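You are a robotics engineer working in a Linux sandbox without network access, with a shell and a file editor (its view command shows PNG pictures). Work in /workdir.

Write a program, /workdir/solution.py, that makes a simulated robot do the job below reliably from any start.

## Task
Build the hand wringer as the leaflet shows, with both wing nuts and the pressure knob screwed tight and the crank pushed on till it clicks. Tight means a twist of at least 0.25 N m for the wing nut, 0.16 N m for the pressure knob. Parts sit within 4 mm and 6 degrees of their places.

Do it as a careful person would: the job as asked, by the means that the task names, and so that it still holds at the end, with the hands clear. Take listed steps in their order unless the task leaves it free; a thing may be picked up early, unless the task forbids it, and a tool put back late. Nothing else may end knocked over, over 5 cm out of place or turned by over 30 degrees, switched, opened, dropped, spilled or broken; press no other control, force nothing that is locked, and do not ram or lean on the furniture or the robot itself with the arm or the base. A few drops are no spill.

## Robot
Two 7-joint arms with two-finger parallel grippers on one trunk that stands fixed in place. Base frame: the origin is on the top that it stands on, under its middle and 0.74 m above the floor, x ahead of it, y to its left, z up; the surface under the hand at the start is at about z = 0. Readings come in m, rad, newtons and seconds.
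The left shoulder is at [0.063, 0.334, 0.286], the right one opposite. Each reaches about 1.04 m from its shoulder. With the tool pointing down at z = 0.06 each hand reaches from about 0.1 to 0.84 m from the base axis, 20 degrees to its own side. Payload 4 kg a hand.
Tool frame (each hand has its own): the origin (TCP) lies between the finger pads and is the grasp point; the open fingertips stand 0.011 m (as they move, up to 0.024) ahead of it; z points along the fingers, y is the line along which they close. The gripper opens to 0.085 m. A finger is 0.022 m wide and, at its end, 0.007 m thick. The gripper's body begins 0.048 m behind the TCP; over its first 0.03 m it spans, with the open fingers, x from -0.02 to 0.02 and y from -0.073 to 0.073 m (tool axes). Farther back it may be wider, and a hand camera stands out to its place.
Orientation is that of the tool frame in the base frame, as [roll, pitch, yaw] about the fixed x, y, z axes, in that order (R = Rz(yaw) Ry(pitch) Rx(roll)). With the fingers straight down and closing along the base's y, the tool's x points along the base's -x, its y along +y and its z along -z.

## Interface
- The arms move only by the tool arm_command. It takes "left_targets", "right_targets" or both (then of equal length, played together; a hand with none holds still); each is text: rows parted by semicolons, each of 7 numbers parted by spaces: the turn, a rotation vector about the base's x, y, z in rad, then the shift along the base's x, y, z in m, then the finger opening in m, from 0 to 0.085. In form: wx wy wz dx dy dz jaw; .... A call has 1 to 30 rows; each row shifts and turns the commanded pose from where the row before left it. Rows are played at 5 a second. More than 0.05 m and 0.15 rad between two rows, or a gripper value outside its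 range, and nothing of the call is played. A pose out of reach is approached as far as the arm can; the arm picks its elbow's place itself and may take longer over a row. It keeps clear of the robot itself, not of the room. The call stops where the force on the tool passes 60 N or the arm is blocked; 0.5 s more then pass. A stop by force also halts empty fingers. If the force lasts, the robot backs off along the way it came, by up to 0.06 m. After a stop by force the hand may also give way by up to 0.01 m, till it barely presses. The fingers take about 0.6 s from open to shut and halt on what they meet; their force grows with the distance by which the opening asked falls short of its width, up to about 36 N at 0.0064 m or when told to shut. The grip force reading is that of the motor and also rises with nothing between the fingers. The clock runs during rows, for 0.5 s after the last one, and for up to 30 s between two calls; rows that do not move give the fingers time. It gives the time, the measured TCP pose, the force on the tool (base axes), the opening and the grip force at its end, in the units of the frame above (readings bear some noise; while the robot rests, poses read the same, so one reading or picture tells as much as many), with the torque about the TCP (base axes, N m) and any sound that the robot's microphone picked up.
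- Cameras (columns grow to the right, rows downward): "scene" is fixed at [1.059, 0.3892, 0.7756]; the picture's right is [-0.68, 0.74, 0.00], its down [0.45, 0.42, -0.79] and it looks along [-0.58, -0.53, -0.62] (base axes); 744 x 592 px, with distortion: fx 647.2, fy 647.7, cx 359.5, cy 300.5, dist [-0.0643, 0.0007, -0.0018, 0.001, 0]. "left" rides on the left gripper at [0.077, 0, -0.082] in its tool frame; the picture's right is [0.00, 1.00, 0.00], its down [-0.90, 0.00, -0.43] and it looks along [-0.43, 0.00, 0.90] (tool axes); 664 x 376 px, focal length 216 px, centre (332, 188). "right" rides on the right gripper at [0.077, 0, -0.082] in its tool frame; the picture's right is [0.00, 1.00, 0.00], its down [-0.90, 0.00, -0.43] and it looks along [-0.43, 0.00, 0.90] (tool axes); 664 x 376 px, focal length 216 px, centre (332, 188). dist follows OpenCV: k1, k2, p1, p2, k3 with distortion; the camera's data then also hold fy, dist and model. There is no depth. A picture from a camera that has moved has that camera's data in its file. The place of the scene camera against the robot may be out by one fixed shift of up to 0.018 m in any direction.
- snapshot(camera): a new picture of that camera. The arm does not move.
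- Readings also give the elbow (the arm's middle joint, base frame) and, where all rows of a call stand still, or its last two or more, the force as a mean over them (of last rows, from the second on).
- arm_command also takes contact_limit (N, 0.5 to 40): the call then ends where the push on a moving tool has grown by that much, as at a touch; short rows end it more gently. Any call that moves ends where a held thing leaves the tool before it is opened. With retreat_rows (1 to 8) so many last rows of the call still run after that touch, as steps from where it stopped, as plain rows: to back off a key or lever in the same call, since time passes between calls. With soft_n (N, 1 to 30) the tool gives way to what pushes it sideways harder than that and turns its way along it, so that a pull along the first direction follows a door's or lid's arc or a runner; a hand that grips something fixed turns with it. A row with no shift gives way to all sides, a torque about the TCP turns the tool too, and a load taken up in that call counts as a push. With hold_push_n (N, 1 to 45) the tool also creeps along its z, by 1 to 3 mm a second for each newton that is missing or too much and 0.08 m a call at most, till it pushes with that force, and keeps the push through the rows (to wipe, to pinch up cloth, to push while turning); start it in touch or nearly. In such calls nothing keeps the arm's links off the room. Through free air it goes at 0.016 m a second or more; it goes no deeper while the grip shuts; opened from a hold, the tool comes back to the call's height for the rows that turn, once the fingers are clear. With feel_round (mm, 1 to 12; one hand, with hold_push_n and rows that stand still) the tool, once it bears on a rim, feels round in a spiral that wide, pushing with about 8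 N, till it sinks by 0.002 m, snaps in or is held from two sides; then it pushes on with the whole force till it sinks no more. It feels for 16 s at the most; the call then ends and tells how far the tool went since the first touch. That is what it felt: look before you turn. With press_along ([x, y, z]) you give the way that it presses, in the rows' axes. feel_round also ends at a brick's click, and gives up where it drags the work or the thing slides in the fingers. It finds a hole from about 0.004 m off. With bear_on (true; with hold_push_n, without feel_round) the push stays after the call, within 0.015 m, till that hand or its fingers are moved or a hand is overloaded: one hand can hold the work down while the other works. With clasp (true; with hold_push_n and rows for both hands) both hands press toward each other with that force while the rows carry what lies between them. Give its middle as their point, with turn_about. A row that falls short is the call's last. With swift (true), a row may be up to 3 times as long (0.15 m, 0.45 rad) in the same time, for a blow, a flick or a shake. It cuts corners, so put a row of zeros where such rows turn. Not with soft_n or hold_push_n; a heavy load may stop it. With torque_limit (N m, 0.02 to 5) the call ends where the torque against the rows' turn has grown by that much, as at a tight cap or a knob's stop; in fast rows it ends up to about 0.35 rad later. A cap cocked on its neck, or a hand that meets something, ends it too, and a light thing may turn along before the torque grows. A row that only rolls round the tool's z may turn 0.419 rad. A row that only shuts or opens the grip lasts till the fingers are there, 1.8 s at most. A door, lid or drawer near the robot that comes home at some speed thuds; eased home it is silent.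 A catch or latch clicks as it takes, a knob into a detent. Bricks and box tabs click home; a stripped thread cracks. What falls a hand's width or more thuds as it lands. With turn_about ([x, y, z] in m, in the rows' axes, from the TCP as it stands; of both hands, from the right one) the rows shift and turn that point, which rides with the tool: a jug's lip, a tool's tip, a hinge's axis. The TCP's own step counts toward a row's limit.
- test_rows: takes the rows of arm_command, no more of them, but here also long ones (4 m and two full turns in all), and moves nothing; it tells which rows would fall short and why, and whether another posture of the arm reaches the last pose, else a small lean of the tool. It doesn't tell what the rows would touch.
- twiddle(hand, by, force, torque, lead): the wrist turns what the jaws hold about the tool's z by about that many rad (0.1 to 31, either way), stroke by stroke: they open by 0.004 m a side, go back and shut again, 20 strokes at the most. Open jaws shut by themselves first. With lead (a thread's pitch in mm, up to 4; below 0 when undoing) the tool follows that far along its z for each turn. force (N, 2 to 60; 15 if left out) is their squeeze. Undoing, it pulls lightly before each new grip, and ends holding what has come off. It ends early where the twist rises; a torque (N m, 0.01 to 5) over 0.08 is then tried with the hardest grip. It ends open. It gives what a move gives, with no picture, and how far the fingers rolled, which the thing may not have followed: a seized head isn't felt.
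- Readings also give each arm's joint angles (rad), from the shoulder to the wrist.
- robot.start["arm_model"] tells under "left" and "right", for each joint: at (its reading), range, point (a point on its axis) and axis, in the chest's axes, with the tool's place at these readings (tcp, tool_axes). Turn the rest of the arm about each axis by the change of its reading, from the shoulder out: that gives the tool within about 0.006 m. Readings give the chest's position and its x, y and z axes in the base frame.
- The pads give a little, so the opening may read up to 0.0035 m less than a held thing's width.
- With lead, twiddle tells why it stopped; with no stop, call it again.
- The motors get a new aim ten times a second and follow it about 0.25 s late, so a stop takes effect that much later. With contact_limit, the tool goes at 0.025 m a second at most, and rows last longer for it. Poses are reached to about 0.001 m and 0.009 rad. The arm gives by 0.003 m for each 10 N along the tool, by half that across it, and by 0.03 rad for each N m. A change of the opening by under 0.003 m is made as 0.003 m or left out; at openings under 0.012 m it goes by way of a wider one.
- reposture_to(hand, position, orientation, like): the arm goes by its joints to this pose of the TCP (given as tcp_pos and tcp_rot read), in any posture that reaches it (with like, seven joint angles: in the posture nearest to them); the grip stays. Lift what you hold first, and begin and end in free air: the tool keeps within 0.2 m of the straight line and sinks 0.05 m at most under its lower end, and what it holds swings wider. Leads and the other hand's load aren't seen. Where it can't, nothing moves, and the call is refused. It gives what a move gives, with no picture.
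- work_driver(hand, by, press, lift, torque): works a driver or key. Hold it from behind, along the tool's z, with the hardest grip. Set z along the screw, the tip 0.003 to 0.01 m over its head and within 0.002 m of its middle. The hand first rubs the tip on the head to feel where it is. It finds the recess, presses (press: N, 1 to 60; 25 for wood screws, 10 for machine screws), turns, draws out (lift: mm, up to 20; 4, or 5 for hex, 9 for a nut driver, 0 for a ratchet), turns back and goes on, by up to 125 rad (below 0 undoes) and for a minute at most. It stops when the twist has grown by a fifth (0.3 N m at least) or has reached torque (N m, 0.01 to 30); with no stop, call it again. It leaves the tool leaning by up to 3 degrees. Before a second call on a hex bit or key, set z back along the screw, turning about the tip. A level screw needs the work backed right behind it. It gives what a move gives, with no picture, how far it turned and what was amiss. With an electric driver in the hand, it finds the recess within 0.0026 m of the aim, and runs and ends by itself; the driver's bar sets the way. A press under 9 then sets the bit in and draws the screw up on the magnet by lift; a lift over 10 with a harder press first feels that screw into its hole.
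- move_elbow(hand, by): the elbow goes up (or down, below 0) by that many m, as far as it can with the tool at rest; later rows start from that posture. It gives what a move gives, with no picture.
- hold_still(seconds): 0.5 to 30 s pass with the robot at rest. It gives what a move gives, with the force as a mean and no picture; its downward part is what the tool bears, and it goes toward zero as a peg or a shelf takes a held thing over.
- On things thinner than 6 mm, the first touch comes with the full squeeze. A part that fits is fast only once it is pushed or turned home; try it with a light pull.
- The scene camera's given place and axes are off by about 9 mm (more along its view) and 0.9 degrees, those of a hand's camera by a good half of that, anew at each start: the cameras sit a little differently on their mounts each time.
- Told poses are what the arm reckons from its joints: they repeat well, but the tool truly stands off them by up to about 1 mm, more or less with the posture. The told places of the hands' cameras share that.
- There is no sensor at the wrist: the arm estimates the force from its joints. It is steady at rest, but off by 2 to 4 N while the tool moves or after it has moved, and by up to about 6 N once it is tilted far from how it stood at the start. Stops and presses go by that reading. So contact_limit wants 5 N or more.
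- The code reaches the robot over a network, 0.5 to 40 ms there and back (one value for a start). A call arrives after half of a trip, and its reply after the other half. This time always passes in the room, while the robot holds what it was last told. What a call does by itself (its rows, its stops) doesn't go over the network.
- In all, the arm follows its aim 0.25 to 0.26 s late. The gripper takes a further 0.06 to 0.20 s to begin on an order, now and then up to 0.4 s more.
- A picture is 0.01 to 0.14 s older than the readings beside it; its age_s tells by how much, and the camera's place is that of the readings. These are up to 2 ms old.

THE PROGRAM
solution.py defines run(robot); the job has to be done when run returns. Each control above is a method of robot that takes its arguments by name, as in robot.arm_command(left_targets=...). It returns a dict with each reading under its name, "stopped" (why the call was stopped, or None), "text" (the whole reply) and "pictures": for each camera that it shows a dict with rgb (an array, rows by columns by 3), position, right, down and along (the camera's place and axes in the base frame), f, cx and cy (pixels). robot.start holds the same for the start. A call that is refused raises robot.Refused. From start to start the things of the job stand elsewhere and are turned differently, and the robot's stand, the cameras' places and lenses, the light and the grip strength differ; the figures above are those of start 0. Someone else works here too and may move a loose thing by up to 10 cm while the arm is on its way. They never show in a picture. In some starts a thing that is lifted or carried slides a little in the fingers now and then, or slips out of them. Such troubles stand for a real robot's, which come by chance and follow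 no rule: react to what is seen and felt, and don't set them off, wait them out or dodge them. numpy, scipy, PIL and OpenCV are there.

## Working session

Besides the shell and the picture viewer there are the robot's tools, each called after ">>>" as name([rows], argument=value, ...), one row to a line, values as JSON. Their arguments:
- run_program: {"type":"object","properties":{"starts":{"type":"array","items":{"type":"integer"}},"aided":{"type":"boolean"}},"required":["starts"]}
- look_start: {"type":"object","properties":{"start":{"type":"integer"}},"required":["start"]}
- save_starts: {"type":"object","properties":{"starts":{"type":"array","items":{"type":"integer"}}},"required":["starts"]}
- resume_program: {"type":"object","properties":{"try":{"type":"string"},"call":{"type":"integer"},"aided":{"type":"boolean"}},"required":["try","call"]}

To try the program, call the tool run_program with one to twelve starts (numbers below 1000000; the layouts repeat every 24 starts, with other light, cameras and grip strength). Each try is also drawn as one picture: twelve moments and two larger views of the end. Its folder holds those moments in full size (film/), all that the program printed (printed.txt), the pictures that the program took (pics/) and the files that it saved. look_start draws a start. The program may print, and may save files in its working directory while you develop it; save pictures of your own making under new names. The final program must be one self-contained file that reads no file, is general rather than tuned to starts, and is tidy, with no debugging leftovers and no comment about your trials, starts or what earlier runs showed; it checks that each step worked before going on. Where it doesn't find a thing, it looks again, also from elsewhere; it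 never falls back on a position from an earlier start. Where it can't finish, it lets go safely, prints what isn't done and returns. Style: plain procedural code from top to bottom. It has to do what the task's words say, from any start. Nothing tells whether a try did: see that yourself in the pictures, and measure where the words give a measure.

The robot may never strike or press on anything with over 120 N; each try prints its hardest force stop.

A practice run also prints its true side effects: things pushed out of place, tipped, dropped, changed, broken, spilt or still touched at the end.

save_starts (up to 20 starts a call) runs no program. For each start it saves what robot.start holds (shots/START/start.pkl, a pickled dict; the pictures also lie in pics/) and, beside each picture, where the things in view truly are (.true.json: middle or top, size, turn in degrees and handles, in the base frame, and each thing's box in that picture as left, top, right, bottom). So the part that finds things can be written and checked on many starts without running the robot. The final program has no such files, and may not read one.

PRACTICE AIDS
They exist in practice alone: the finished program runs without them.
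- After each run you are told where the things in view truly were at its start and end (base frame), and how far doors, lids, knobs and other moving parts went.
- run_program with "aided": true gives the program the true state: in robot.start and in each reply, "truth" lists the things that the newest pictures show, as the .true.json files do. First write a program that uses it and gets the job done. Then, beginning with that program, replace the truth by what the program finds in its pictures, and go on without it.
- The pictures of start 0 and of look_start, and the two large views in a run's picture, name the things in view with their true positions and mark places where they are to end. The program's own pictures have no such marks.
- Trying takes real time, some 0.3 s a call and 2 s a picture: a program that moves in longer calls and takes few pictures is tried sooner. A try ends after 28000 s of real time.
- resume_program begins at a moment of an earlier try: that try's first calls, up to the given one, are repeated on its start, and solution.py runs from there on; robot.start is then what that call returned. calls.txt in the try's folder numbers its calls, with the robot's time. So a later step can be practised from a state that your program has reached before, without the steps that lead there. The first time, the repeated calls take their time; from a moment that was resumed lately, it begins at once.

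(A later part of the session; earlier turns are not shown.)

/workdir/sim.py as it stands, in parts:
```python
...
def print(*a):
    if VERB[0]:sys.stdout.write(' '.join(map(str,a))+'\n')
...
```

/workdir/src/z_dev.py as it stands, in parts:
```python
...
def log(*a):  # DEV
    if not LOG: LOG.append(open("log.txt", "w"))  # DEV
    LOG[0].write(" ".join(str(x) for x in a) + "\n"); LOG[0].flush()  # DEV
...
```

>>> run_program(starts=[72,73,74,75,76,77,78,79,87,89,92,93], aided=true)

```text
start 72: the program ran to its end; ended at 2564 s after 1114 calls; force stops 0; side effects: none; picture: runs/021_start72/film.png
truly, at the start (base frame, m): drip pan middle [0.475, 0.198, 0.011], turned 157.0 degrees; lower bearing middle [0.453, -0.41, 0.013], turned 70.0 degrees; upper bearing middle [0.571, -0.595, 0.013], turned 24.0 degrees; lower bearing middle [0.369, -0.457, 0.013], turned -27.0 degrees; upper bearing middle [0.548, -0.53, 0.013], turned 165.0 degrees; lower roller middle [0.364, -0.537, 0.026], turned 93.0 degrees; upper roller middle [0.386, -0.616, 0.026], turned 93.0 degrees; leaf spring middle [0.372, 0.064, 0.01], turned 178.0 degrees; top bar middle [0.356, -0.77, 0.01], turned 15.0 degrees; wringer washer middle [0.559, -0.277, 0.017], turned 89.0 degrees; wringer washer middle [0.56, -0.223, 0.017], turned 89.0 degrees; feed board middle [0.312, -0.044, 0.006], turned -162.0 degrees; wing nut middle [0.497, -0.148, 0.011], turned 93.0 degrees; wing nut middle [0.49, -0.345, 0.011], turned 140.0 degrees; pressure knob middle [0.47, -0.253, 0.017], turned 14.0 degrees; wringer crank middle [0.56, 0.022, 0.012], turned 163.0 degrees
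truly, at the end (base frame, m): drip pan middle [0.325, -0.288, 0.027], turned 90.0 degrees; lower bearing middle [0.325, -0.403, 0.069], turned 90.0 degrees; upper bearing middle [0.571, -0.595, 0.013], turned 24.0 degrees; lower bearing middle [0.326, -0.179, 0.069], turned 90.0 degrees; upper bearing middle [0.325, -0.179, 0.127], turned 90.0 degrees; lower roller middle [0.325, -0.275, 0.078], turned 0.0 degrees; upper roller middle [0.324, -0.294, 0.118], turned 180.0 degrees; leaf spring middle [0.326, -0.292, 0.147], turned 90.0 degrees; top bar middle [0.325, -0.29, 0.175], turned -90.0 degrees; wringer washer middle [0.305, -0.178, 0.178], turned -91.0 degrees; wringer washer middle [0.344, -0.402, 0.178], turned -2.0 degrees; feed board middle [0.381, -0.289, 0.086], turned 90.0 degrees; wing nut middle [0.306, -0.178, 0.19], turned -72.0 degrees; wing nut middle [0.344, -0.402, 0.19], turned -104.0 degrees; pressure knob middle [0.325, -0.29, 0.185], turned 111.0 degrees; wringer crank middle [0.325, -0.11, 0.052], turned -1.0 degrees
Trying again: the upper roller slipped out of the fingers.
Trying again: the upper bearing slipped out of the fingers.
FATAL the upper bearing couldn't be brought to its place

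start 73: the program ran to its end; ended at 3624 s after 1506 calls; force stops 0; side effects: none; picture: runs/021_start73/film.png
truly, at the start (base frame, m): drip pan middle [0.245, 0.255, 0.011], turned 3.0 degrees; lower bearing middle [0.438, -0.158, 0.013], turned 4.0 degrees; upper bearing middle [0.521, -0.302, 0.013], turned -55.0 degrees; lower bearing middle [0.461, -0.514, 0.013], turned -167.0 degrees; upper bearing middle [0.434, -0.242, 0.013], turned 26.0 degrees; lower roller middle [0.27, -0.527, 0.026], turned 100.0 degrees; upper roller middle [0.301, -0.603, 0.026], turned 100.0 degrees; leaf spring middle [0.298, 0.071, 0.01], turned 175.0 degrees; top bar middle [0.259, -0.791, 0.01], turned -147.0 degrees; wringer washer middle [0.513, -0.182, 0.017], turned 91.0 degrees; wringer washer middle [0.513, -0.128, 0.017], turned 91.0 degrees; feed board middle [0.283, -0.02, 0.006], turned 12.0 degrees; wing nut middle [0.358, -0.419, 0.011], turned -10.0 degrees; wing nut middle [0.491, 0.012, 0.011], turned -124.0 degrees; pressure knob middle [0.481, -0.411, 0.017], turned -14.0 degrees; wringer crank middle [0.439, 0.179, 0.012], turned -139.0 degrees
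truly, at the end (base frame, m): 
Trying again: the upper bearing slipped out of the fingers.
Trying again: the washer slipped out of the fingers.
FATAL the washer wasn't found again
FATAL the washer wasn't found again
FATAL the wing nut couldn't be brought to its place
FATAL the wing nut didn't become tight
Trying again: the pressure knob slipped out of the fingers.
Trying again: the crank slipped out of the fingers.
Trying again: the crank didn't click.

start 74: the program ran to its end; ended at 2480 s after 1049 calls; force stops 0; side effects: none; picture: runs/021_start74/film.png
truly, at the start (base frame, m): drip pan middle [0.46, 0.195, 0.011], turned 176.0 degrees; lower bearing middle [0.449, -0.283, 0.013], turned 174.0 degrees; upper bearing middle [0.516, -0.476, 0.013], turned -103.0 degrees; lower bearing middle [0.447, -0.382, 0.013], turned -99.0 degrees; upper bearing middle [0.56, -0.551, 0.013], turned -142.0 degrees; lower roller middle [0.31, -0.511, 0.026], turned 102.0 degrees; upper roller middle [0.343, -0.586, 0.026], turned 102.0 degrees; leaf spring middle [0.328, 0.047, 0.01], turned -179.0 degrees; top bar middle [0.408, -0.717, 0.01], turned 175.0 degrees; wringer washer middle [0.54, -0.312, 0.017], turned 85.0 degrees; wringer washer middle [0.545, -0.258, 0.017], turned 85.0 degrees; feed board middle [0.324, -0.012, 0.006], turned 179.0 degrees; wing nut middle [0.404, -0.103, 0.011], turned -4.0 degrees; wing nut middle [0.504, -0.031, 0.011], turned 84.0 degrees; pressure knob middle [0.308, -0.118, 0.017], turned 24.0 degrees; wringer crank middle [0.461, -0.189, 0.012], turned 131.0 degrees
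truly, at the end (base frame, m): drip pan middle [0.325, -0.291, 0.027], turned -91.0 degrees; lower bearing middle [0.326, -0.179, 0.069], turned 90.0 degrees; upper bearing middle [0.325, -0.403, 0.126], turned -90.0 degrees; lower bearing middle [0.325, -0.403, 0.069], turned -90.0 degrees; upper bearing middle [0.325, -0.179, 0.127], turned 90.0 degrees; lower roller middle [0.325, -0.275, 0.078], turned 0.0 degrees; upper roller middle [0.324, -0.292, 0.118], turned -179.0 degrees; leaf spring middle [0.326, -0.292, 0.149], turned -90.0 degrees; top bar middle [0.326, -0.29, 0.175], turned -90.0 degrees; wringer washer middle [0.344, -0.402, 0.178], turned -38.0 degrees; feed board middle [0.381, -0.289, 0.086], turned -90.0 degrees; wing nut middle [0.344, -0.402, 0.19], turned 57.0 degrees; wing nut middle [0.306, -0.178, 0.19], turned -58.0 degrees; pressure knob middle [0.326, -0.29, 0.185], turned 154.0 degrees; wringer crank middle [0.326, -0.11, 0.052], turned 0.0 degrees; roller rest middle [0.335, -0.547, 0.008], turned 102.0 degrees
Trying again: the upper bearing slipped out of the fingers.
Trying again: the upper bearing slipped out of the fingers.
Trying again: the top bar slipped out of the fingers.
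Trying again: the washer slipped out of the fingers.
Trying again: the wing nut slipped out of the fingers.
Trying again: the wing nut slipped out of the fingers.
The wringer is built.

start 75: the program ran to its end; ended at 2765 s after 1108 calls; force stops 0; side effects: wr board on the floor; picture: runs/021_start75/film.png
truly, at the start (base frame, m): drip pan middle [0.279, 0.227, 0.011], turned -18.0 degrees; lower bearing middle [0.438, -0.159, 0.013], turned 102.0 degrees; upper bearing middle [0.473, -0.446, 0.013], turned -7.0 degrees; lower bearing middle [0.22, -0.389, 0.013], turned -97.0 degrees; upper bearing middle [0.428, -0.078, 0.013], turned 158.0 degrees; lower roller middle [0.393, -0.539, 0.026], turned 90.0 degrees; upper roller middle [0.41, -0.619, 0.026], turned 90.0 degrees; leaf spring middle [0.275, 0.072, 0.01], turned -169.0 degrees; top bar middle [0.254, -0.802, 0.01], turned 82.0 degrees; wringer washer middle [0.462, -0.372, 0.017], turned 84.0 degrees; wringer washer middle [0.468, -0.318, 0.017], turned 84.0 degrees; feed board middle [0.337, -0.012, 0.006], turned -177.0 degrees; wing nut middle [0.537, -0.203, 0.011], turned -82.0 degrees; wing nut middle [0.521, -0.139, 0.011], turned 25.0 degrees; pressure knob middle [0.345, -0.09, 0.017], turned 51.0 degrees; wringer crank middle [0.56, 0.022, 0.012], turned 38.0 degrees
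truly, at the end (base frame, m): drip pan middle [0.325, -0.288, 0.027], turned -90.0 degrees; lower bearing middle [0.326, -0.403, 0.069], turned 90.0 degrees; upper bearing middle [0.325, -0.179, 0.127], turned 90.0 degrees; lower bearing middle [0.326, -0.178, 0.069], turned 90.0 degrees; upper bearing middle [0.325, -0.403, 0.126], turned -90.0 degrees; lower roller middle [0.325, -0.275, 0.078], turned 0.0 degrees; upper roller middle [0.324, -0.292, 0.118], turned -180.0 degrees; leaf spring middle [0.326, -0.292, 0.149], turned 90.0 degrees; top bar middle [0.325, -0.289, 0.175], turned -91.0 degrees; wringer washer middle [0.454, -0.411, 0.001], turned 103.0 degrees; wringer washer middle [0.488, -0.294, 0.009], turned -147.0 degrees; wing nut middle [0.254, -0.558, 0.008], turned -15.0 degrees; wing nut middle [0.521, -0.139, 0.011], turned 25.0 degrees; pressure knob middle [0.325, -0.289, 0.185], turned -56.0 degrees; wringer crank middle [0.325, -0.11, 0.052], turned -1.0 degrees; leaflet middle [0.029, -0.629, 0.133], turned 86.0 degrees
Trying again: the washer slipped out of the fingers.
FATAL the washer wasn't found again
FATAL the washer wasn't found again
Trying again: the wing nut slipped out of the fingers.
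FATAL the wing nut couldn't be brought to its place
FATAL the wing nut couldn't be brought to its place
Trying again: the feed board slipped out of the fingers.
FATAL the feed board wasn't found again
Trying again: the crank slipped out of the fingers.

start 76: the program ran to its end; ended at 2557 s after 1071 calls; force stops 0; side effects: none; picture: runs/021_start76/film.png
truly, at the start (base frame, m): drip pan middle [0.198, 0.255, 0.011], turned 102.0 degrees; lower bearing middle [0.455, -0.371, 0.013], turned -114.0 degrees; upper bearing middle [0.378, -0.375, 0.013], turned 76.0 degrees; lower bearing middle [0.461, -0.125, 0.013], turned -30.0 degrees; upper bearing middle [0.552, -0.292, 0.013], turned 50.0 degrees; lower roller middle [0.415, -0.442, 0.026], turned 90.0 degrees; upper roller middle [0.433, -0.522, 0.026], turned 90.0 degrees; leaf spring middle [0.482, 0.275, 0.01], turned -10.0 degrees; top bar middle [0.423, -0.645, 0.01], turned -11.0 degrees; wringer washer middle [0.538, -0.172, 0.017], turned 90.0 degrees; wringer washer middle [0.538, -0.118, 0.017], turned 90.0 degrees; feed board middle [0.359, 0.056, 0.006], turned 170.0 degrees; wing nut middle [0.518, -0.362, 0.011], turned -94.0 degrees; wing nut middle [0.456, -0.266, 0.011], turned -102.0 degrees; pressure knob middle [0.372, -0.027, 0.017], turned 170.0 degrees; wringer crank middle [0.518, 0.148, 0.012], turned -14.0 degrees
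truly, at the end (base frame, m): drip pan middle [0.325, -0.19, 0.027], turned -90.0 degrees; lower bearing middle [0.325, -0.302, 0.069], turned -90.0 degrees; upper bearing middle [0.325, -0.302, 0.126], turned -90.0 degrees; lower bearing middle [0.326, -0.078, 0.069], turned -90.0 degrees; upper bearing middle [0.325, -0.078, 0.127], turned -90.0 degrees; lower roller middle [0.325, -0.175, 0.078], turned 0.0 degrees; upper roller middle [0.324, -0.191, 0.118], turned -180.0 degrees; leaf spring middle [0.326, -0.191, 0.149], turned -90.0 degrees; top bar middle [0.324, -0.19, 0.175], turned -90.0 degrees; wringer washer middle [0.344, -0.301, 0.178], turned -24.0 degrees; wringer washer middle [0.306, -0.078, 0.178], turned 52.0 degrees; feed board middle [0.381, -0.19, 0.086], turned -90.0 degrees; wing nut middle [0.306, -0.078, 0.19], turned 24.0 degrees; wing nut middle [0.344, -0.302, 0.19], turned 87.0 degrees; pressure knob middle [0.324, -0.19, 0.185], turned -6.0 degrees; wringer crank middle [0.326, -0.01, 0.052], turned 0.0 degrees
Trying again: the drip pan slipped out of the fingers.
Trying again: the leaf spring slipped out of the fingers.
FATAL the leaf spring wasn't found again
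Trying again: the washer slipped out of the fingers.
Trying again: the wing nut slipped out of the fingers.
Trying again: the wing nut slipped out of the fingers.
Trying again: the pressure knob slipped out of the fingers.
Trying again: the feed board slipped out of the fingers.

start 77: the program ran to its end; ended at 2313 s after 982 calls; force stops 0; side effects: none; picture: runs/021_start77/film.png
truly, at the start (base frame, m): drip pan middle [0.488, 0.142, 0.011], turned -152.0 degrees; lower bearing middle [0.498, -0.385, 0.013], turned 59.0 degrees; upper bearing middle [0.467, -0.476, 0.013], turned -179.0 degrees; lower bearing middle [0.314, -0.481, 0.013], turned 69.0 degrees; upper bearing middle [0.449, -0.276, 0.013], turned -91.0 degrees; lower roller middle [0.404, -0.554, 0.026], turned 90.0 degrees; upper roller middle [0.421, -0.634, 0.026], turned 90.0 degrees; leaf spring middle [0.311, 0.165, 0.01], turned -72.0 degrees; top bar middle [0.368, -0.807, 0.01], turned 1.0 degrees; wringer washer middle [0.554, -0.26, 0.017], turned 103.0 degrees; wringer washer middle [0.542, -0.208, 0.017], turned 103.0 degrees; feed board middle [0.262, -0.057, 0.006], turned -175.0 degrees; wing nut middle [0.411, -0.484, 0.011], turned -144.0 degrees; wing nut middle [0.441, -0.107, 0.011], turned 161.0 degrees; pressure knob middle [0.594, -0.219, 0.017], turned 115.0 degrees; wringer crank middle [0.5, -0.014, 0.012], turned 74.0 degrees
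truly, at the end (base frame, m): drip pan middle [0.326, -0.292, 0.027], turned -90.0 degrees; lower bearing middle [0.325, -0.403, 0.069], turned 90.0 degrees; upper bearing middle [0.325, -0.179, 0.127], turned 90.0 degrees; lower bearing middle [0.326, -0.179, 0.069], turned 90.0 degrees; upper bearing middle [0.325, -0.403, 0.127], turned -90.0 degrees; lower roller middle [0.325, -0.275, 0.078], turned 0.0 degrees; upper roller middle [0.324, -0.292, 0.118], turned -180.0 degrees; leaf spring middle [0.326, -0.291, 0.149], turned -90.0 degrees; top bar middle [0.325, -0.29, 0.175], turned 90.0 degrees; wringer washer middle [0.307, -0.178, 0.178], turned -73.0 degrees; wringer washer middle [0.344, -0.402, 0.178], turned -37.0 degrees; feed board middle [0.381, -0.289, 0.086], turned 90.0 degrees; wing nut middle [0.306, -0.178, 0.19], turned -70.0 degrees; wing nut middle [0.344, -0.402, 0.19], turned -112.0 degrees; pressure knob middle [0.325, -0.29, 0.185], turned -56.0 degrees; wringer crank middle [0.325, -0.11, 0.052], turned 0.0 degrees
Trying again: the lower bearing slipped out of the fingers.
Trying again: the upper roller slipped out of the fingers.
Trying again: the upper bearing slipped out of the fingers.
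solution.py:1369: RuntimeWarning: invalid value encountered in scalar divide
  for i in merits.argsort()[::-1][:5]: log("    tumbled", i, apply(poses[i], shape["middle"]), poses[i][2, :3], "%.0f" % heading_of(poses[i][:3, 0]), "share %.2f cover %.2f merit %.2f" % (fits[i][1], gained[i] / shown[gained.argmax()], merits[i]))  # DEV
Trying again: the upper bearing slipped out of the fingers.
The wringer is built.

start 78: the program ran to its end; ended at 2415 s after 1040 calls; force stops 0; side effects: none; picture: runs/021_start78/film.png
truly, at the start (base frame, m): drip pan middle [0.395, 0.107, 0.011], turned -148.0 degrees; lower bearing middle [0.563, -0.331, 0.013], turned 7.0 degrees; upper bearing middle [0.559, -0.454, 0.013], turned -175.0 degrees; lower bearing middle [0.343, -0.478, 0.013], turned -173.0 degrees; upper bearing middle [0.422, -0.471, 0.013], turned -26.0 degrees; lower roller middle [0.431, -0.558, 0.026], turned 85.0 degrees; upper roller middle [0.441, -0.639, 0.026], turned 85.0 degrees; leaf spring middle [0.229, -0.1, 0.01], turned -177.0 degrees; top bar middle [0.346, -0.821, 0.01], turned -30.0 degrees; wringer washer middle [0.5, -0.287, 0.017], turned 90.0 degrees; wringer washer middle [0.5, -0.233, 0.017], turned 90.0 degrees; feed board middle [0.35, -0.019, 0.006], turned -176.0 degrees; wing nut middle [0.48, -0.39, 0.011], turned -122.0 degrees; wing nut middle [0.556, 0.088, 0.011], turned 4.0 degrees; pressure knob middle [0.298, -0.063, 0.012], turned -95.0 degrees; wringer crank middle [0.559, -0.014, 0.012], turned 162.0 degrees
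truly, at the end (base frame, m): drip pan middle [0.325, -0.29, 0.027], turned 90.0 degrees; lower bearing middle [0.326, -0.179, 0.069], turned 90.0 degrees; upper bearing middle [0.325, -0.179, 0.127], turned 90.0 degrees; lower bearing middle [0.325, -0.403, 0.069], turned 90.0 degrees; upper bearing middle [0.325, -0.403, 0.127], turned -90.0 degrees; lower roller middle [0.325, -0.275, 0.078], turned 0.0 degrees; upper roller middle [0.324, -0.292, 0.118], turned -180.0 degrees; leaf spring middle [0.326, -0.29, 0.149], turned -90.0 degrees; top bar middle [0.325, -0.29, 0.175], turned -90.0 degrees; wringer washer middle [0.307, -0.178, 0.178], turned -12.0 degrees; wringer washer middle [0.344, -0.403, 0.178], turned 5.0 degrees; feed board middle [0.381, -0.29, 0.086], turned -90.0 degrees; wing nut middle [0.344, -0.402, 0.19], turned -109.0 degrees; wing nut middle [0.306, -0.178, 0.19], turned -66.0 degrees; pressure knob middle [0.325, -0.29, 0.185], turned -14.0 degrees; wringer crank middle [0.326, -0.11, 0.052], turned 0.0 degrees
Trying again: the upper bearing slipped out of the fingers.
Trying again: the leaf spring slipped out of the fingers.
FATAL the leaf spring wasn't found again
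Trying again: the washer slipped out of the fingers.
Trying again: the washer slipped out of the fingers.
Trying again: the washer slipped out of the fingers.
Trying again: the wing nut slipped out of the fingers.

start 79: the program ran to its end; ended at 2491 s after 1070 calls; force stops 0; side effects: none; picture: runs/021_start79/film.png
truly, at the start (base frame, m): drip pan middle [0.308, 0.268, 0.011], turned -89.0 degrees; lower bearing middle [0.151, -0.333, 0.013], turned 174.0 degrees; upper bearing middle [0.46, -0.369, 0.013], turned 94.0 degrees; lower bearing middle [0.402, -0.157, 0.013], turned -172.0 degrees; upper bearing middle [0.455, -0.273, 0.013], turned -21.0 degrees; lower roller middle [0.354, -0.495, 0.026], turned 95.0 degrees; upper roller middle [0.379, -0.573, 0.026], turned 95.0 degrees; leaf spring middle [0.248, 0.111, 0.01], turned -176.0 degrees; top bar middle [0.331, -0.761, 0.01], turned 111.0 degrees; wringer washer middle [0.505, -0.176, 0.017], turned 96.0 degrees; wringer washer middle [0.5, -0.123, 0.017], turned 96.0 degrees; feed board middle [0.3, -0.021, 0.006], turned -21.0 degrees; wing nut middle [0.501, 0.034, 0.011], turned -99.0 degrees; wing nut middle [0.517, -0.277, 0.011], turned 91.0 degrees; pressure knob middle [0.394, 0.023, 0.017], turned 61.0 degrees; wringer crank middle [0.471, 0.192, 0.012], turned 177.0 degrees
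truly, at the end (base frame, m): drip pan middle [0.276, -0.24, 0.027], turned 90.0 degrees; lower bearing middle [0.276, -0.129, 0.069], turned 90.0 degrees; upper bearing middle [0.275, -0.352, 0.126], turned 90.0 degrees; lower bearing middle [0.275, -0.353, 0.069], turned -90.0 degrees; upper bearing middle [0.275, -0.128, 0.127], turned 90.0 degrees; lower roller middle [0.275, -0.225, 0.078], turned 0.0 degrees; upper roller middle [0.274, -0.242, 0.118], turned 176.0 degrees; leaf spring middle [0.276, -0.239, 0.149], turned 90.0 degrees; top bar middle [0.275, -0.239, 0.175], turned -90.0 degrees; wringer washer middle [0.294, -0.352, 0.178], turned -52.0 degrees; feed board middle [0.331, -0.24, 0.086], turned 90.0 degrees; wing nut middle [0.256, -0.128, 0.19], turned 106.0 degrees; wing nut middle [0.294, -0.352, 0.19], turned -126.0 degrees; pressure knob middle [0.275, -0.239, 0.185], turned -63.0 degrees; wringer crank middle [0.274, -0.06, 0.052], turned 180.0 degrees; roller rest middle [0.375, -0.534, 0.008], turned 95.0 degrees
Trying again: the upper bearing slipped out of the fingers.
Trying again: the upper bearing slipped out of the fingers.
Trying again: the top bar slipped out of the fingers.
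Trying again: the wing nut slipped out of the fingers.
Trying again: the pressure knob didn't go into its place.
The wringer is built.

start 87: the program ran to its end; ended at 1410 s after 472 calls; force stops 0; side effects: none; picture: runs/021_start87/film.png
truly, at the start (base frame, m): drip pan middle [0.439, 0.212, 0.011], turned -99.0 degrees; lower bearing middle [0.545, -0.574, 0.013], turned -58.0 degrees; upper bearing middle [0.552, -0.434, 0.013], turned -73.0 degrees; lower bearing middle [0.199, -0.4, 0.013], turned -79.0 degrees; upper bearing middle [0.462, -0.388, 0.013], turned 159.0 degrees; lower roller middle [0.334, -0.541, 0.026], turned 80.0 degrees; upper roller middle [0.337, -0.623, 0.026], turned 80.0 degrees; leaf spring middle [0.353, 0.04, 0.01], turned 180.0 degrees; top bar middle [0.417, -0.775, 0.01], turned 26.0 degrees; wringer washer middle [0.558, -0.294, 0.017], turned 92.0 degrees; wringer washer middle [0.557, -0.24, 0.017], turned 92.0 degrees; feed board middle [0.402, -0.035, 0.006], turned -177.0 degrees; wing nut middle [0.391, -0.447, 0.011], turned -131.0 degrees; wing nut middle [0.231, -0.081, 0.011], turned -42.0 degrees; pressure knob middle [0.42, -0.04, 0.028], turned 156.0 degrees; wringer crank middle [0.422, -0.159, 0.034], turned 101.0 degrees
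truly, at the end (base frame, m): drip pan middle [0.325, -0.288, 0.027], turned 90.0 degrees; lower bearing middle [0.325, -0.402, 0.069], turned -90.0 degrees; upper bearing middle [0.552, -0.434, 0.013], turned -73.0 degrees; lower bearing middle [0.199, -0.4, 0.013], turned -79.0 degrees; upper bearing middle [0.462, -0.388, 0.013], turned 159.0 degrees; lower roller middle [0.334, -0.541, 0.026], turned 80.0 degrees; upper roller middle [0.337, -0.623, 0.026], turned 80.0 degrees; leaf spring middle [0.353, 0.04, 0.01], turned 180.0 degrees; top bar middle [0.417, -0.775, 0.01], turned 26.0 degrees; wringer washer middle [0.558, -0.294, 0.017], turned 92.0 degrees; wringer washer middle [0.557, -0.24, 0.017], turned 92.0 degrees; feed board middle [0.402, -0.035, 0.006], turned -177.0 degrees; wing nut middle [0.391, -0.447, 0.011], turned -131.0 degrees; wing nut middle [0.231, -0.081, 0.011], turned -42.0 degrees; pressure knob middle [0.42, -0.04, 0.028], turned 156.0 degrees; wringer crank middle [0.422, -0.159, 0.034], turned 101.0 degrees
Trying again: the lower bearing slipped out of the fingers.
Stopped: the lower bearing wasn't found again. Not done: lower bearing, lower bearing, lower roller, upper roller, upper bearing, upper bearing, leaf spring, top bar, washer, washer, wing nut, wing nut, pressure knob, feed board, crank.

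start 89: the program ran to its end; ended at 2759 s after 1125 calls; force stops 0; side effects: none; picture: runs/021_start89/film.png
truly, at the start (base frame, m): drip pan middle [0.166, 0.283, 0.011], turned -137.0 degrees; lower bearing middle [0.491, -0.243, 0.013], turned 46.0 degrees; upper bearing middle [0.568, -0.11, 0.013], turned 7.0 degrees; lower bearing middle [0.605, -0.056, 0.013], turned -174.0 degrees; upper bearing middle [0.56, -0.013, 0.013], turned 104.0 degrees; lower roller middle [0.582, -0.259, 0.026], turned 135.0 degrees; upper roller middle [0.651, -0.303, 0.026], turned 135.0 degrees; leaf spring middle [0.206, 0.2, 0.01], turned -134.0 degrees; top bar middle [0.787, -0.366, 0.01], turned -163.0 degrees; wringer washer middle [0.501, 0.04, 0.017], turned 138.0 degrees; wringer washer middle [0.461, 0.076, 0.017], turned 138.0 degrees; feed board middle [0.214, 0.017, 0.006], turned 43.0 degrees; wing nut middle [0.408, -0.007, 0.011], turned -176.0 degrees; wing nut middle [0.27, 0.175, 0.011], turned 19.0 degrees; pressure knob middle [0.24, 0.14, 0.017], turned 76.0 degrees; wringer crank middle [0.349, 0.221, 0.012], turned -97.0 degrees
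truly, at the end (base frame, m): drip pan middle [0.364, -0.117, 0.027], turned 135.0 degrees; lower bearing middle [0.285, -0.037, 0.069], turned 135.0 degrees; upper bearing middle [0.443, -0.196, 0.127], turned -45.0 degrees; lower bearing middle [0.444, -0.196, 0.069], turned 135.0 degrees; upper bearing middle [0.285, -0.038, 0.126], turned 135.0 degrees; lower roller middle [0.354, -0.106, 0.078], turned 45.0 degrees; upper roller middle [0.364, -0.118, 0.117], turned 45.0 degrees; leaf spring middle [0.365, -0.115, 0.149], turned -45.0 degrees; top bar middle [0.364, -0.117, 0.175], turned -45.0 degrees; feed board middle [0.403, -0.077, 0.086], turned 135.0 degrees; wing nut middle [0.457, -0.182, 0.19], turned -72.0 degrees; wing nut middle [0.272, -0.051, 0.19], turned 127.0 degrees; pressure knob middle [0.364, -0.117, 0.185], turned 21.0 degrees; wringer crank middle [0.236, 0.01, 0.052], turned -135.0 degrees; leaflet middle [0.366, -0.542, 0.133], turned 133.0 degrees
Trying again: the drip pan slipped out of the fingers.
Trying again: the lower bearing slipped out of the fingers.
Trying again: the lower roller slipped out of the fingers.
Trying again: the upper roller slipped out of the fingers.
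Trying again: the upper bearing slipped out of the fingers.
Trying again: the upper bearing slipped out of the fingers.
Trying again: the leaf spring slipped out of the fingers.
FATAL the leaf spring wasn't found again

start 92: the program ran to its end; ended at 1109 s after 407 calls; force stops 0; side effects: none; picture: runs/021_start92/film.png
truly, at the start (base frame, m): drip pan middle [0.406, 0.192, 0.011], turned -19.0 degrees; lower bearing middle [0.634, -0.33, 0.013], turned 98.0 degrees; upper bearing middle [0.56, -0.523, 0.013], turned -163.0 degrees; lower bearing middle [0.497, -0.304, 0.013], turned -114.0 degrees; upper bearing middle [0.508, -0.237, 0.013], turned -106.0 degrees; lower roller middle [0.367, -0.431, 0.026], turned 88.0 degrees; upper roller middle [0.381, -0.511, 0.026], turned 88.0 degrees; leaf spring middle [0.238, 0.098, 0.01], turned -88.0 degrees; top bar middle [0.367, -0.745, 0.01], turned 121.0 degrees; wringer washer middle [0.586, -0.228, 0.017], turned 85.0 degrees; wringer washer middle [0.59, -0.174, 0.017], turned 85.0 degrees; feed board middle [0.414, 0.044, 0.006], turned -156.0 degrees; wing nut middle [0.508, -0.143, 0.011], turned -163.0 degrees; wing nut middle [0.45, -0.066, 0.011], turned 80.0 degrees; pressure knob middle [0.601, -0.036, 0.025], turned 138.0 degrees; wringer crank middle [0.572, -0.341, 0.012], turned -93.0 degrees
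truly, at the end (base frame, m): drip pan middle [0.376, -0.242, 0.027], turned -90.0 degrees; lower bearing middle [0.375, -0.127, 0.069], turned 90.0 degrees; upper bearing middle [0.375, -0.128, 0.125], turned 90.0 degrees; lower bearing middle [0.375, -0.352, 0.069], turned 90.0 degrees; upper bearing middle [0.375, -0.352, 0.127], turned -90.0 degrees; lower roller middle [0.376, -0.224, 0.078], turned 0.0 degrees; upper roller middle [0.374, -0.24, 0.117], turned -180.0 degrees; leaf spring middle [0.376, -0.241, 0.149], turned -90.0 degrees; top bar middle [0.374, -0.239, 0.175], turned 90.0 degrees; wringer washer middle [0.586, -0.228, 0.017], turned 85.0 degrees; wringer washer middle [0.59, -0.174, 0.017], turned 85.0 degrees; feed board middle [0.414, 0.044, 0.006], turned -156.0 degrees; wing nut middle [0.508, -0.143, 0.011], turned -163.0 degrees; wing nut middle [0.45, -0.066, 0.011], turned 80.0 degrees; pressure knob middle [0.601, -0.036, 0.025], turned 138.0 degrees; wringer crank middle [0.572, -0.341, 0.012], turned -93.0 degrees
Trying again: the upper bearing slipped out of the fingers.
Trying again: the leaf spring slipped out of the fingers.
FATAL the leaf spring wasn't found again
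Trying again: the top bar slipped out of the fingers.
Stopped: the top bar wasn't found again. Not done: leaf spring, top bar, washer, washer, wing nut, wing nut, pressure knob, feed board, crank.

start 93: the program ran to its end; ended at 3257 s after 1388 calls; force stops 4, the hardest at 82 N; side effects: none; picture: runs/021_start93/film.png
truly, at the start (base frame, m): drip pan middle [0.171, 0.233, 0.011], turned -108.0 degrees; lower bearing middle [0.43, -0.364, 0.013], turned 142.0 degrees; upper bearing middle [0.467, -0.108, 0.013], turned -131.0 degrees; lower bearing middle [0.321, 0.027, 0.013], turned 138.0 degrees; upper bearing middle [0.558, -0.191, 0.013], turned 75.0 degrees; lower roller middle [0.598, -0.296, 0.026], turned 137.0 degrees; upper roller middle [0.668, -0.338, 0.026], turned 137.0 degrees; leaf spring middle [0.163, 0.085, 0.01], turned -135.0 degrees; top bar middle [0.698, -0.447, 0.01], turned -143.0 degrees; wringer washer middle [0.464, 0.01, 0.017], turned 128.0 degrees; wringer washer middle [0.431, 0.053, 0.017], turned 128.0 degrees; feed board middle [0.198, 0.028, 0.006], turned -135.0 degrees; wing nut middle [0.246, -0.043, 0.011], turned -145.0 degrees; wing nut middle [0.543, -0.123, 0.011], turned 6.0 degrees; pressure knob middle [0.291, -0.023, 0.017], turned 146.0 degrees; wringer crank middle [0.308, 0.171, 0.012], turned -85.0 degrees
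truly, at the end (base frame, m): drip pan middle [0.363, -0.188, 0.027], turned -45.0 degrees; lower bearing middle [0.286, -0.108, 0.069], turned 135.0 degrees; upper bearing middle [0.444, -0.266, 0.127], turned 135.0 degrees; lower bearing middle [0.444, -0.267, 0.069], turned -45.0 degrees; upper bearing middle [0.286, -0.108, 0.127], turned 135.0 degrees; lower roller middle [0.353, -0.177, 0.078], turned 45.0 degrees; upper roller middle [0.365, -0.189, 0.118], turned 45.0 degrees; leaf spring middle [0.364, -0.185, 0.149], turned -45.0 degrees; top bar middle [0.364, -0.188, 0.175], turned -45.0 degrees; wringer washer middle [0.464, 0.011, 0.017], turned 128.0 degrees; wringer washer middle [0.471, -0.094, 0.001], turned 70.0 degrees; feed board middle [0.404, -0.149, 0.086], turned -45.0 degrees; wing nut middle [0.457, -0.253, 0.188], turned 95.0 degrees; wing nut middle [0.272, -0.122, 0.188], turned 162.0 degrees; pressure knob middle [0.364, -0.188, 0.185], turned -79.0 degrees; wringer crank middle [0.237, -0.06, 0.052], turned -134.0 degrees
Trying again: the upper bearing slipped out of the fingers.
Trying again: the upper bearing slipped out of the fingers.
Trying again: the top bar slipped out of the fingers.
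Trying again: the washer slipped out of the fingers.
FATAL no grip was found that moves the washer
FATAL no grip was found that moves the washer
Trying again: the wing nut slipped out of the fingers.
Trying again: the wing nut slipped out of the fingers.
Trying again: the wing nut slipped out of the fingers.
Trying again: the wing nut slipped out of the fingers.
Trying again: the wing nut slipped out of the fingers.
Trying again: the wing nut slipped out of the fingers.
Trying again: the wing nut slipped out of the fingers.
Trying again: the wing nut slipped out of the fingers.
Trying again: the wing nut slipped out of the fingers.
Trying again: the wing nut slipped out of the fingers.
FATAL too slow
Trying again: the pressure knob slipped out of the fingers.
```

```bash
cd /workdir; cat > drops.py <<'EOF'
import glob,sys,re
for d in sorted(glob.glob('runs/%s*'%sys.argv[1])):
    L=open(d+'/log.txt').read().split('\n');cps=[i for i,l in enumerate(L) if l.startswith('CHECKPOINT')]+[len(L)]
    for a,b in zip(cps,cps[1:]):
        seg=L[a:b]
        if not any(l.startswith(('DROP','FATAL','TROUBLE')) for l in seg):continue
        fatal=[l for l in seg if l.startswith('FATAL')]
        if len(sys.argv)>2 and not fatal and sum(l.startswith('PLAN') for l in seg)<4:continue
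        ev=''
        for l in seg:
            if l.startswith('PLAN'):ev+='P'
            elif l.startswith('DROP'):ev+='D'+l[l.index('in frame')+8:].replace(' ','').replace('0.',' .')+' '
            elif l.startswith('TROUBLE'):ev+='!' if 'slipped' in l else '?'
            elif l.startswith('located'):ev+='L(%s)'%l.split()[-3]
        pics=[l.split()[1] for l in seg if l.startswith('picture')]
        print(d[-2:],L[a].split()[1],ev[:150],'F' if fatal else 'ok','pics',pics[0] if pics else '',pics[-1] if pics else '')
EOF
python3 drops.py 021 | grep -c ok;  python3 drops.py 021 x
```

```text
41
72 5 PPPD[ .- .112 .186] !L(0.82)L(1.05)PPPPPPPPPPP F pics 54 111
73 9 PD[ .019- .112 .253] !L(0.51)L(0.44)L(0.79)L(0.62)PL(0.29)L(0.81)L(0.80)PPL(0.65)L(0.39)L(0.37)L(0.58) F pics 78 128
73 10 L(0.50)L(0.39)L(0.59) F pics 129 142
73 11 PPPPPPPPPPPPPP F pics 143 192
73 12 PPPPPPPPPPP F pics 193 236
73 13 P!PPP ok pics 237 260
73 15 PPPPPPPPL(0.85)P!P?PP ok pics 269 332
75 9 PD[ .06- .106 .219] !L(0.33)L(0.19)L(0.21) F pics 73 88
75 10 L(0.37)L(0.18)L(0.18) F pics 89 102
75 11 PD[ .136- .039 .2] !L(1.18)L(1.31)PPPPPPPPPPPPP F pics 103 160
75 12 PPPPPPPPPPPPPP F pics 161 216
75 14 PD[ .175 .136 .314] !L(0.59)L(0.30)L(0.15)L(0.20) F pics 235 256
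76 7 PD[ . . .183] !L(0.30)L(0.25)L(0.13) F pics 68 86
76 13 PPD[ .195- .093 .056] !PP ok pics 151 174
78 7 PD[ . . .183] !L(0.31)L(0.31)L(0.25) F pics 94 111
79 13 PP?PP ok pics 144 174
87 1 PD[- .- .112 .186] !L(0.38)L(0.80)L(0.36)L(0.70)L(0.39) F pics 132 152
89 7 PD[- . . .233] !L(0.20)L(0.23)L(0.24) F pics 100 118
92 7 PD[- . . .183] !L(0.47)L(0.12)L(0.16) F pics 66 83
92 8 PD[- . . .211] !L(0.55)L(0.55)L(0.54) F pics 84 101
93 9 PD[ .141- .022 .165] ! F pics 106 111
93 10  F pics  
93 12 PP!L(1.08)L(1.19)P!L(1.12)L(1.26)P!L(1.06)L(1.19)P!L(1.10)L(1.22)P!L(1.10)L(1.21)P!L(1.08)L(1.25)P!L(1.15)L(1.21)P!L(1.13)L(1.20)P!L(1.13)L(1.17) F pics 122 235
93 13 PP!PP ok pics 236 259
```

```bash
cd /workdir; cat > seg.sh <<'EOF'
#!/bin/bash
# seg.sh run step [pattern]
awk -v s="$2" '/^CHECKPOINT/{p=($2==s)} p' runs/$1*/log.txt | grep -E "${3:-^PLAN|^DROP|^TROUBLE|^FATAL|^located|^refound|TRUTH|gripped|still|seated|  left}" | cut -c1-${W:-170}
EOF
chmod +x seg.sh; ./seg.sh 021_start72 5 | sed -n '11,34p'; ./seg.sh 021_start73 11 | head -12;  ./seg.sh 021_start75 11 | sed -n '5,22p'
```

```text
PLAN upper bearing [('right', 0.0, 0.0), ('right', 1.8, 0.014)]  [ 0.  0. -1.] [ 0.     0.    35.743] 
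refound upper bearing 2.32 moved [0.552 0.247 0.29 ] 0.6 low -0.8
  TRUTH 59 est-true [-0.43   0.796 -0.559] yaw 80.6 170.0 tilt 0 true in frame [ 199.375 -155.027   13.067]
  gripped upper bearing 29.7 of 29.6 36.5
DROP upper bearing 7.1 [ 0.325 -0.401  0.186] in frame [ 0.    -0.112  0.186]
TROUBLE the upper bearing slipped out of the fingers
located upper bearing flat False best 1 0.82 first -0.48
located upper bearing flat False best 4 1.05 first 0.79
  TRUTH 69 est-true [ 0.25   1.143 -0.816] yaw -178.7 -90.0 tilt 4 true in frame [  -0.359 -112.921  136.124]
PLAN upper bearing [('right', 1.1, 0.0), ('right', 0.0, 0.0)] rough [-0.018 -0.067  0.998] [ 0.328  1.22  -5.289] [ 0.52  -0.441  0.027]
  still [-0.021 -0.259  0.141] 0.45
  TRUTH 71 est-true [ 0.129  0.732 -0.682] yaw -179.7 -90.0 tilt 4 true in frame [  -0.359 -112.921  136.124]
  gripped upper bearing 47.3 of 48.0 35.7
PLAN upper bearing [('right', 0.0, 0.0), ('right', 0.0, 0.0)]  [-0.  0.  1.] [ 0.     0.    -9.743] [ 0.52  -0.44   0.026]
refound upper bearing 2.27 moved [ 0.356 -0.039 -1.649] 179.1 low -0.5
  TRUTH 73 est-true [-0.644 -0.039 -0.363] yaw -1.5 -92.0 tilt 0 true in frame [ 195.39  -152.007   13.065]
PLAN upper bearing [('right', 0.0, 0.0), ('right', 1.9, 0.014)]  [ 0.  0. -1.] [ 0.     0.    35.743] 
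refound upper bearing 2.24 moved [-0.156  0.195 -0.111] 0.5 low -0.6
  TRUTH 75 est-true [-0.8    0.156 -0.475] yaw -1.7 -92.0 tilt 0 true in frame [ 195.39  -152.007   13.065]
  gripped upper bearing 29.7 of 29.6 37.1
    left off [ 0.7   -0.279 -0.224] 0.0 q [-0.075  0.175  0.143  1.696 -0.545  1.196 -0.96 ] F [-0.4 -1.6  1. ] T [ 0.36  0.09 -0.05] w 85.1
    left off [-0.093 -0.205 -0.18 ] 0.1 q [ 0.534  0.351  0.222  1.709 -1.077  0.925 -1.098] F [ 1.9 -2.6 -0.7] T [ 0.3   0.23 -0.41] w 85.1
    left off [ 0.033 -0.605 -0.568] 0.2 q [ 1.136  0.527  0.279  1.731 -1.628  0.635 -1.215] F [ 0.6 -3.9 -2.5] T [ 0.14  0.1  -0.33] w 85.1
  TRUTH 77 est-true [ 0.335  0.928 -1.217] yaw 0.8 90.0 tilt 0 true in frame [  -0.333 -112.865  187.124]
PLAN wing nut [('right', 1.0, 0.0), ('right', 0.6, 0.0)] screw [ 0.  0. -1.] [ 0.     0.    27.393] 
    left off [-0.165  0.248 -0.159] 0.1 q [ 0.131  0.244  0.061  1.536 -0.239  1.166 -1.529] F [ 0.9 -3.8 -1.4] T [ 0.58 -0.01  0.17] w 85.2
    left off [-0.847  0.08   0.104] 0.2 q [-0.452 -0.031  0.283  1.717  0.009  1.456 -0.834] F [0.8 0.5 0.8] T [ 0.02  0.04 -0.04] w 85.2
refound wing nut 1.68 moved [-20.406   7.642  -2.324] 118.3 low -0.8
  TRUTH 144 est-true [ 0.196 -1.248  0.204] yaw 69.4 74.0 tilt 117 true in frame [  62.927 -170.501    8.12 ]
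PLAN wing nut [('right', 0.7, 0.0), ('right', 0.1, 0.0)] rough [0.    0.995 0.1  ] [ -0.01  -21.545   8.548] [ 0.464 -0.31   0.01 ]
refound wing nut 1.53 moved [ 0.342 -0.621  0.444] 1.3 low -0.4
  TRUTH 146 est-true [ 0.539 -1.869  0.648] yaw 68.6 74.0 tilt 117 true in frame [  62.927 -170.501    8.12 ]
  gripped wing nut 11.3 of 23.7 42.7
PLAN wing nut [('right', 0.9, 0.0), ('right', 2.3, 0.0)]  [ 0.     0.866 -0.5  ] [  0.    -18.96   25.946] [ 0.46 -0.32  0.  ]
refound wing nut 1.97 moved [ 0.706 -3.581 -0.158] 6.9 low -0.2
PLAN wing nut [('right', 0.8, 0.0), ('right', 2.3, 0.0)]  [ 0.     0.866 -0.5  ] [  0.    -18.96   25.946] [ 0.46 -0.32  0.  ]
  TRUTH 104 est-true [ 0.792 -0.389 -0.821] yaw 97.7 -82.0 tilt 0 true in frame [211.428  87.144  11.01 ]
  gripped wing nut 17.8 of 18.0 31.6
DROP wing nut 7.0 [ 0.462 -0.329  0.2  ] in frame [ 0.136 -0.039  0.2  ]
TROUBLE the wing nut slipped out of the fingers
located wing nut flat False best 4 1.18 first -2.15
located wing nut flat False best 5 1.31 first 1.31
  TRUTH 114 est-true [ 0.934  0.181 -0.296] yaw -37.9 -38.0 tilt 90 true in frame [132.145 -69.718  15.841]
PLAN wing nut [('right', 0.6, 0.0), ('right', 0.6, 0.0)] rough [-0.347 -0.938  0.006] [ 5.679 19.76  12.506] [ 0.259 -0.549  0.009]
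  still [ 0.016  0.138 -0.007] 0.70
  TRUTH 116 est-true [ 0.931  0.334 -0.364] yaw -38.1 -38.0 tilt 90 true in frame [132.145 -69.718  15.841]
  gripped wing nut 17.5 of 32.7 31.0
PLAN wing nut [('right', 0.3, 0.0), ('right', 0.3, 0.0)] rough [-0.641 -0.767 -0.037] [13.518 16.258 11.689] [ 0.266 -0.552  0.009]
refound wing nut 2.20 moved [-3.614 -4.204 -0.2  ] 160.9 low -0.2
PLAN wing nut [('right', 0.7, 0.0), ('right', 2.4, 0.0)]  [ 0.     0.866 -0.5  ] [  0.    -18.96   25.946] [ 0.26 -0.56  0.  ]
refound wing nut 2.23 moved [ 0.324 -0.11  -0.039] 2.2 low -0.3
PLAN wing nut [('right', 0.7, 0.0), ('right', 2.4, 0.0)]  [ 0.     0.866 -0.5  ] [  0.    -18.96   25.946] [ 0.26 -0.56  0.  ]
refound wing nut 1.54 moved [-0.29   0.377 -0.885] 1.0 low -1.1
  TRUTH 126 est-true [ 0.738 -0.211 -0.125] yaw 167.2 -12.0 tilt 90 true in frame [ -70.23  -273.339    7.671]
```

```bash
cd /workdir; sed -i 's/|  left}/|^  left}/' seg.sh; W=140 ./seg.sh 021_start72 5 '^PLAN|^  left|seated|TRUTH' | sed -n '20,36p'; echo;  W=200 ./seg.sh 021_start75 11 '^[0-9]+ arm_command.*contact|^PLAN|refound' | sed -n '7,16p'; W=200 ./seg.sh 021_start93 12 | sed -n '4,16p'
```

```text
PLAN upper bearing [('right', 0.0, 0.0), ('right', 1.9, 0.014)]  [ 0.  0. -1.] [ 0.     0.    35.743] 
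  TRUTH 83 est-true [-0.667  0.862 -0.586] yaw -1.9 88.0 tilt 0 true in frame [ 195.385 -153.007   13.066]
  TRUTH 85 est-true [ 0.968  0.399 -1.743] yaw 0.8 -90.0 tilt 0 true in frame [  -0.328 -111.865  187.123]
  left 14.3 slack 0.017
  TRUTH 87 est-true [-0.117  0.476  0.16 ] yaw -0.0 -90.0 tilt 4 true in frame [  -0.359 -112.921  136.124]
  seated upper bearing [-1.416 -0.216 11.518] 4.2 0.74
PLAN upper bearing [('right', 0.6, 0.0), ('right', 0.0, 0.0)] rough [ 0.072 -0.011 -0.997] [-1.326  0.194 31.377] [ 0.519 -0.44   0.001]
  TRUTH 89 est-true [-0.553  0.552 -0.763] yaw 0.0 -90.0 tilt 4 true in frame [  -0.359 -112.921  136.124]
PLAN upper bearing [('right', 0.0, 0.0), ('right', 1.9, 0.014)]  [ 0.  0. -1.] [ 0.     0.    35.743] 
  TRUTH 91 est-true [-0.12   0.633 -0.237] yaw -1.8 -92.0 tilt 0 true in frame [ 195.385 -153.007   13.066]
  TRUTH 93 est-true [ 0.071  0.205 -1.503] yaw 0.8 90.0 tilt 0 true in frame [  -0.328 -111.865  187.123]
  left 13.9 slack 0.017
  TRUTH 95 est-true [-0.016  0.518 -0.025] yaw 0.1 90.0 tilt 4 true in frame [  -0.359 -112.921  136.124]
  seated upper bearing [-1.372 -0.074 11.339] 4.5 0.71
PLAN upper bearing [('right', 0.6, 0.0), ('right', 0.0, 0.0)] rough [ 0.076 -0.019 -0.997] [-1.408  0.341 31.375] [ 0.519 -0.44   0.002]
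  TRUTH 97 est-true [-0.673  0.679 -0.342] yaw 0.4 90.0 tilt 4 true in frame [  -0.359 -112.921  136.124]
PLAN upper bearing [('right', 0.0, 0.0), ('right', 1.9, 0.014)]  [ 0.  0. -1.] [ 0.     0.    35.743] 

PLAN wing nut [('right', 0.3, 0.0), ('right', 0.3, 0.0)] rough [-0.641 -0.767 -0.037] [13.518 16.258 11.689] [ 0.266 -0.552  0.009]
refound wing nut 2.20 moved [-3.614 -4.204 -0.2  ] 160.9 low -0.2
PLAN wing nut [('right', 0.7, 0.0), ('right', 2.4, 0.0)]  [ 0.     0.866 -0.5  ] [  0.    -18.96   25.946] [ 0.26 -0.56  0.  ]
refound wing nut 2.23 moved [ 0.324 -0.11  -0.039] 2.2 low -0.3
PLAN wing nut [('right', 0.7, 0.0), ('right', 2.4, 0.0)]  [ 0.     0.866 -0.5  ] [  0.    -18.96   25.946] [ 0.26 -0.56  0.  ]
refound wing nut 1.54 moved [-0.29   0.377 -0.885] 1.0 low -1.1
526 arm_command {'contact_limit': 14} 1315.8 
PLAN wing nut [('right', 0.3, 0.0), ('right', 0.3, 0.0)]  [ 0.  1. -0.] [  0.    -18.953  16.5  ] [ 0.253 -0.553  0.01 ]
refound wing nut 1.78 moved [-2.215  6.833  1.061] 1.1 low -0.1
PLAN wing nut [('right', 2.3, 0.0), ('right', 2.4, 0.0)]  [ 0.     0.866 -0.5  ] [  0.    -18.96   25.946] [ 0.26 -0.56  0.  ]
  gripped wing nut 18.1 of 18.0 42.8
  TRUTH 125 est-true [-0.163 -1.809 -0.036] yaw -26.5 153.0 tilt 0 true in frame [-18.287 112.904 213.846]
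  left 8.1 slack 0.0105
  TRUTH 127 est-true [-0.843 -0.862 -0.294] yaw -11.3 150.0 tilt 0 true in frame [-17.549 112.163 187.848]
  seated wing nut [-1.648  0.22  -2.113] 9.1 0.51
PLAN wing nut [('right', 1.1, 0.0), ('right', 0.0, 0.0)] screw [ 0.  0. -1.] [ 0.     0.    27.393] 
  still [ 0.377  0.304 -0.843] 0.44
  TRUTH 129 est-true [-0.479 -0.603 -1.136] yaw -11.3 150.0 tilt 0 true in frame [-17.549 112.163 187.848]
  gripped wing nut 16.8 of 18.0 42.8
TROUBLE the wing nut slipped out of the fingers
located wing nut flat False best 1 1.08 first -0.69
located wing nut flat False best 0 1.19 first 1.19
  TRUTH 139 est-true [-0.457 -0.661 -1.966] yaw -9.4 171.0 tilt 0 true in frame [-17.549 112.163 187.848]
```

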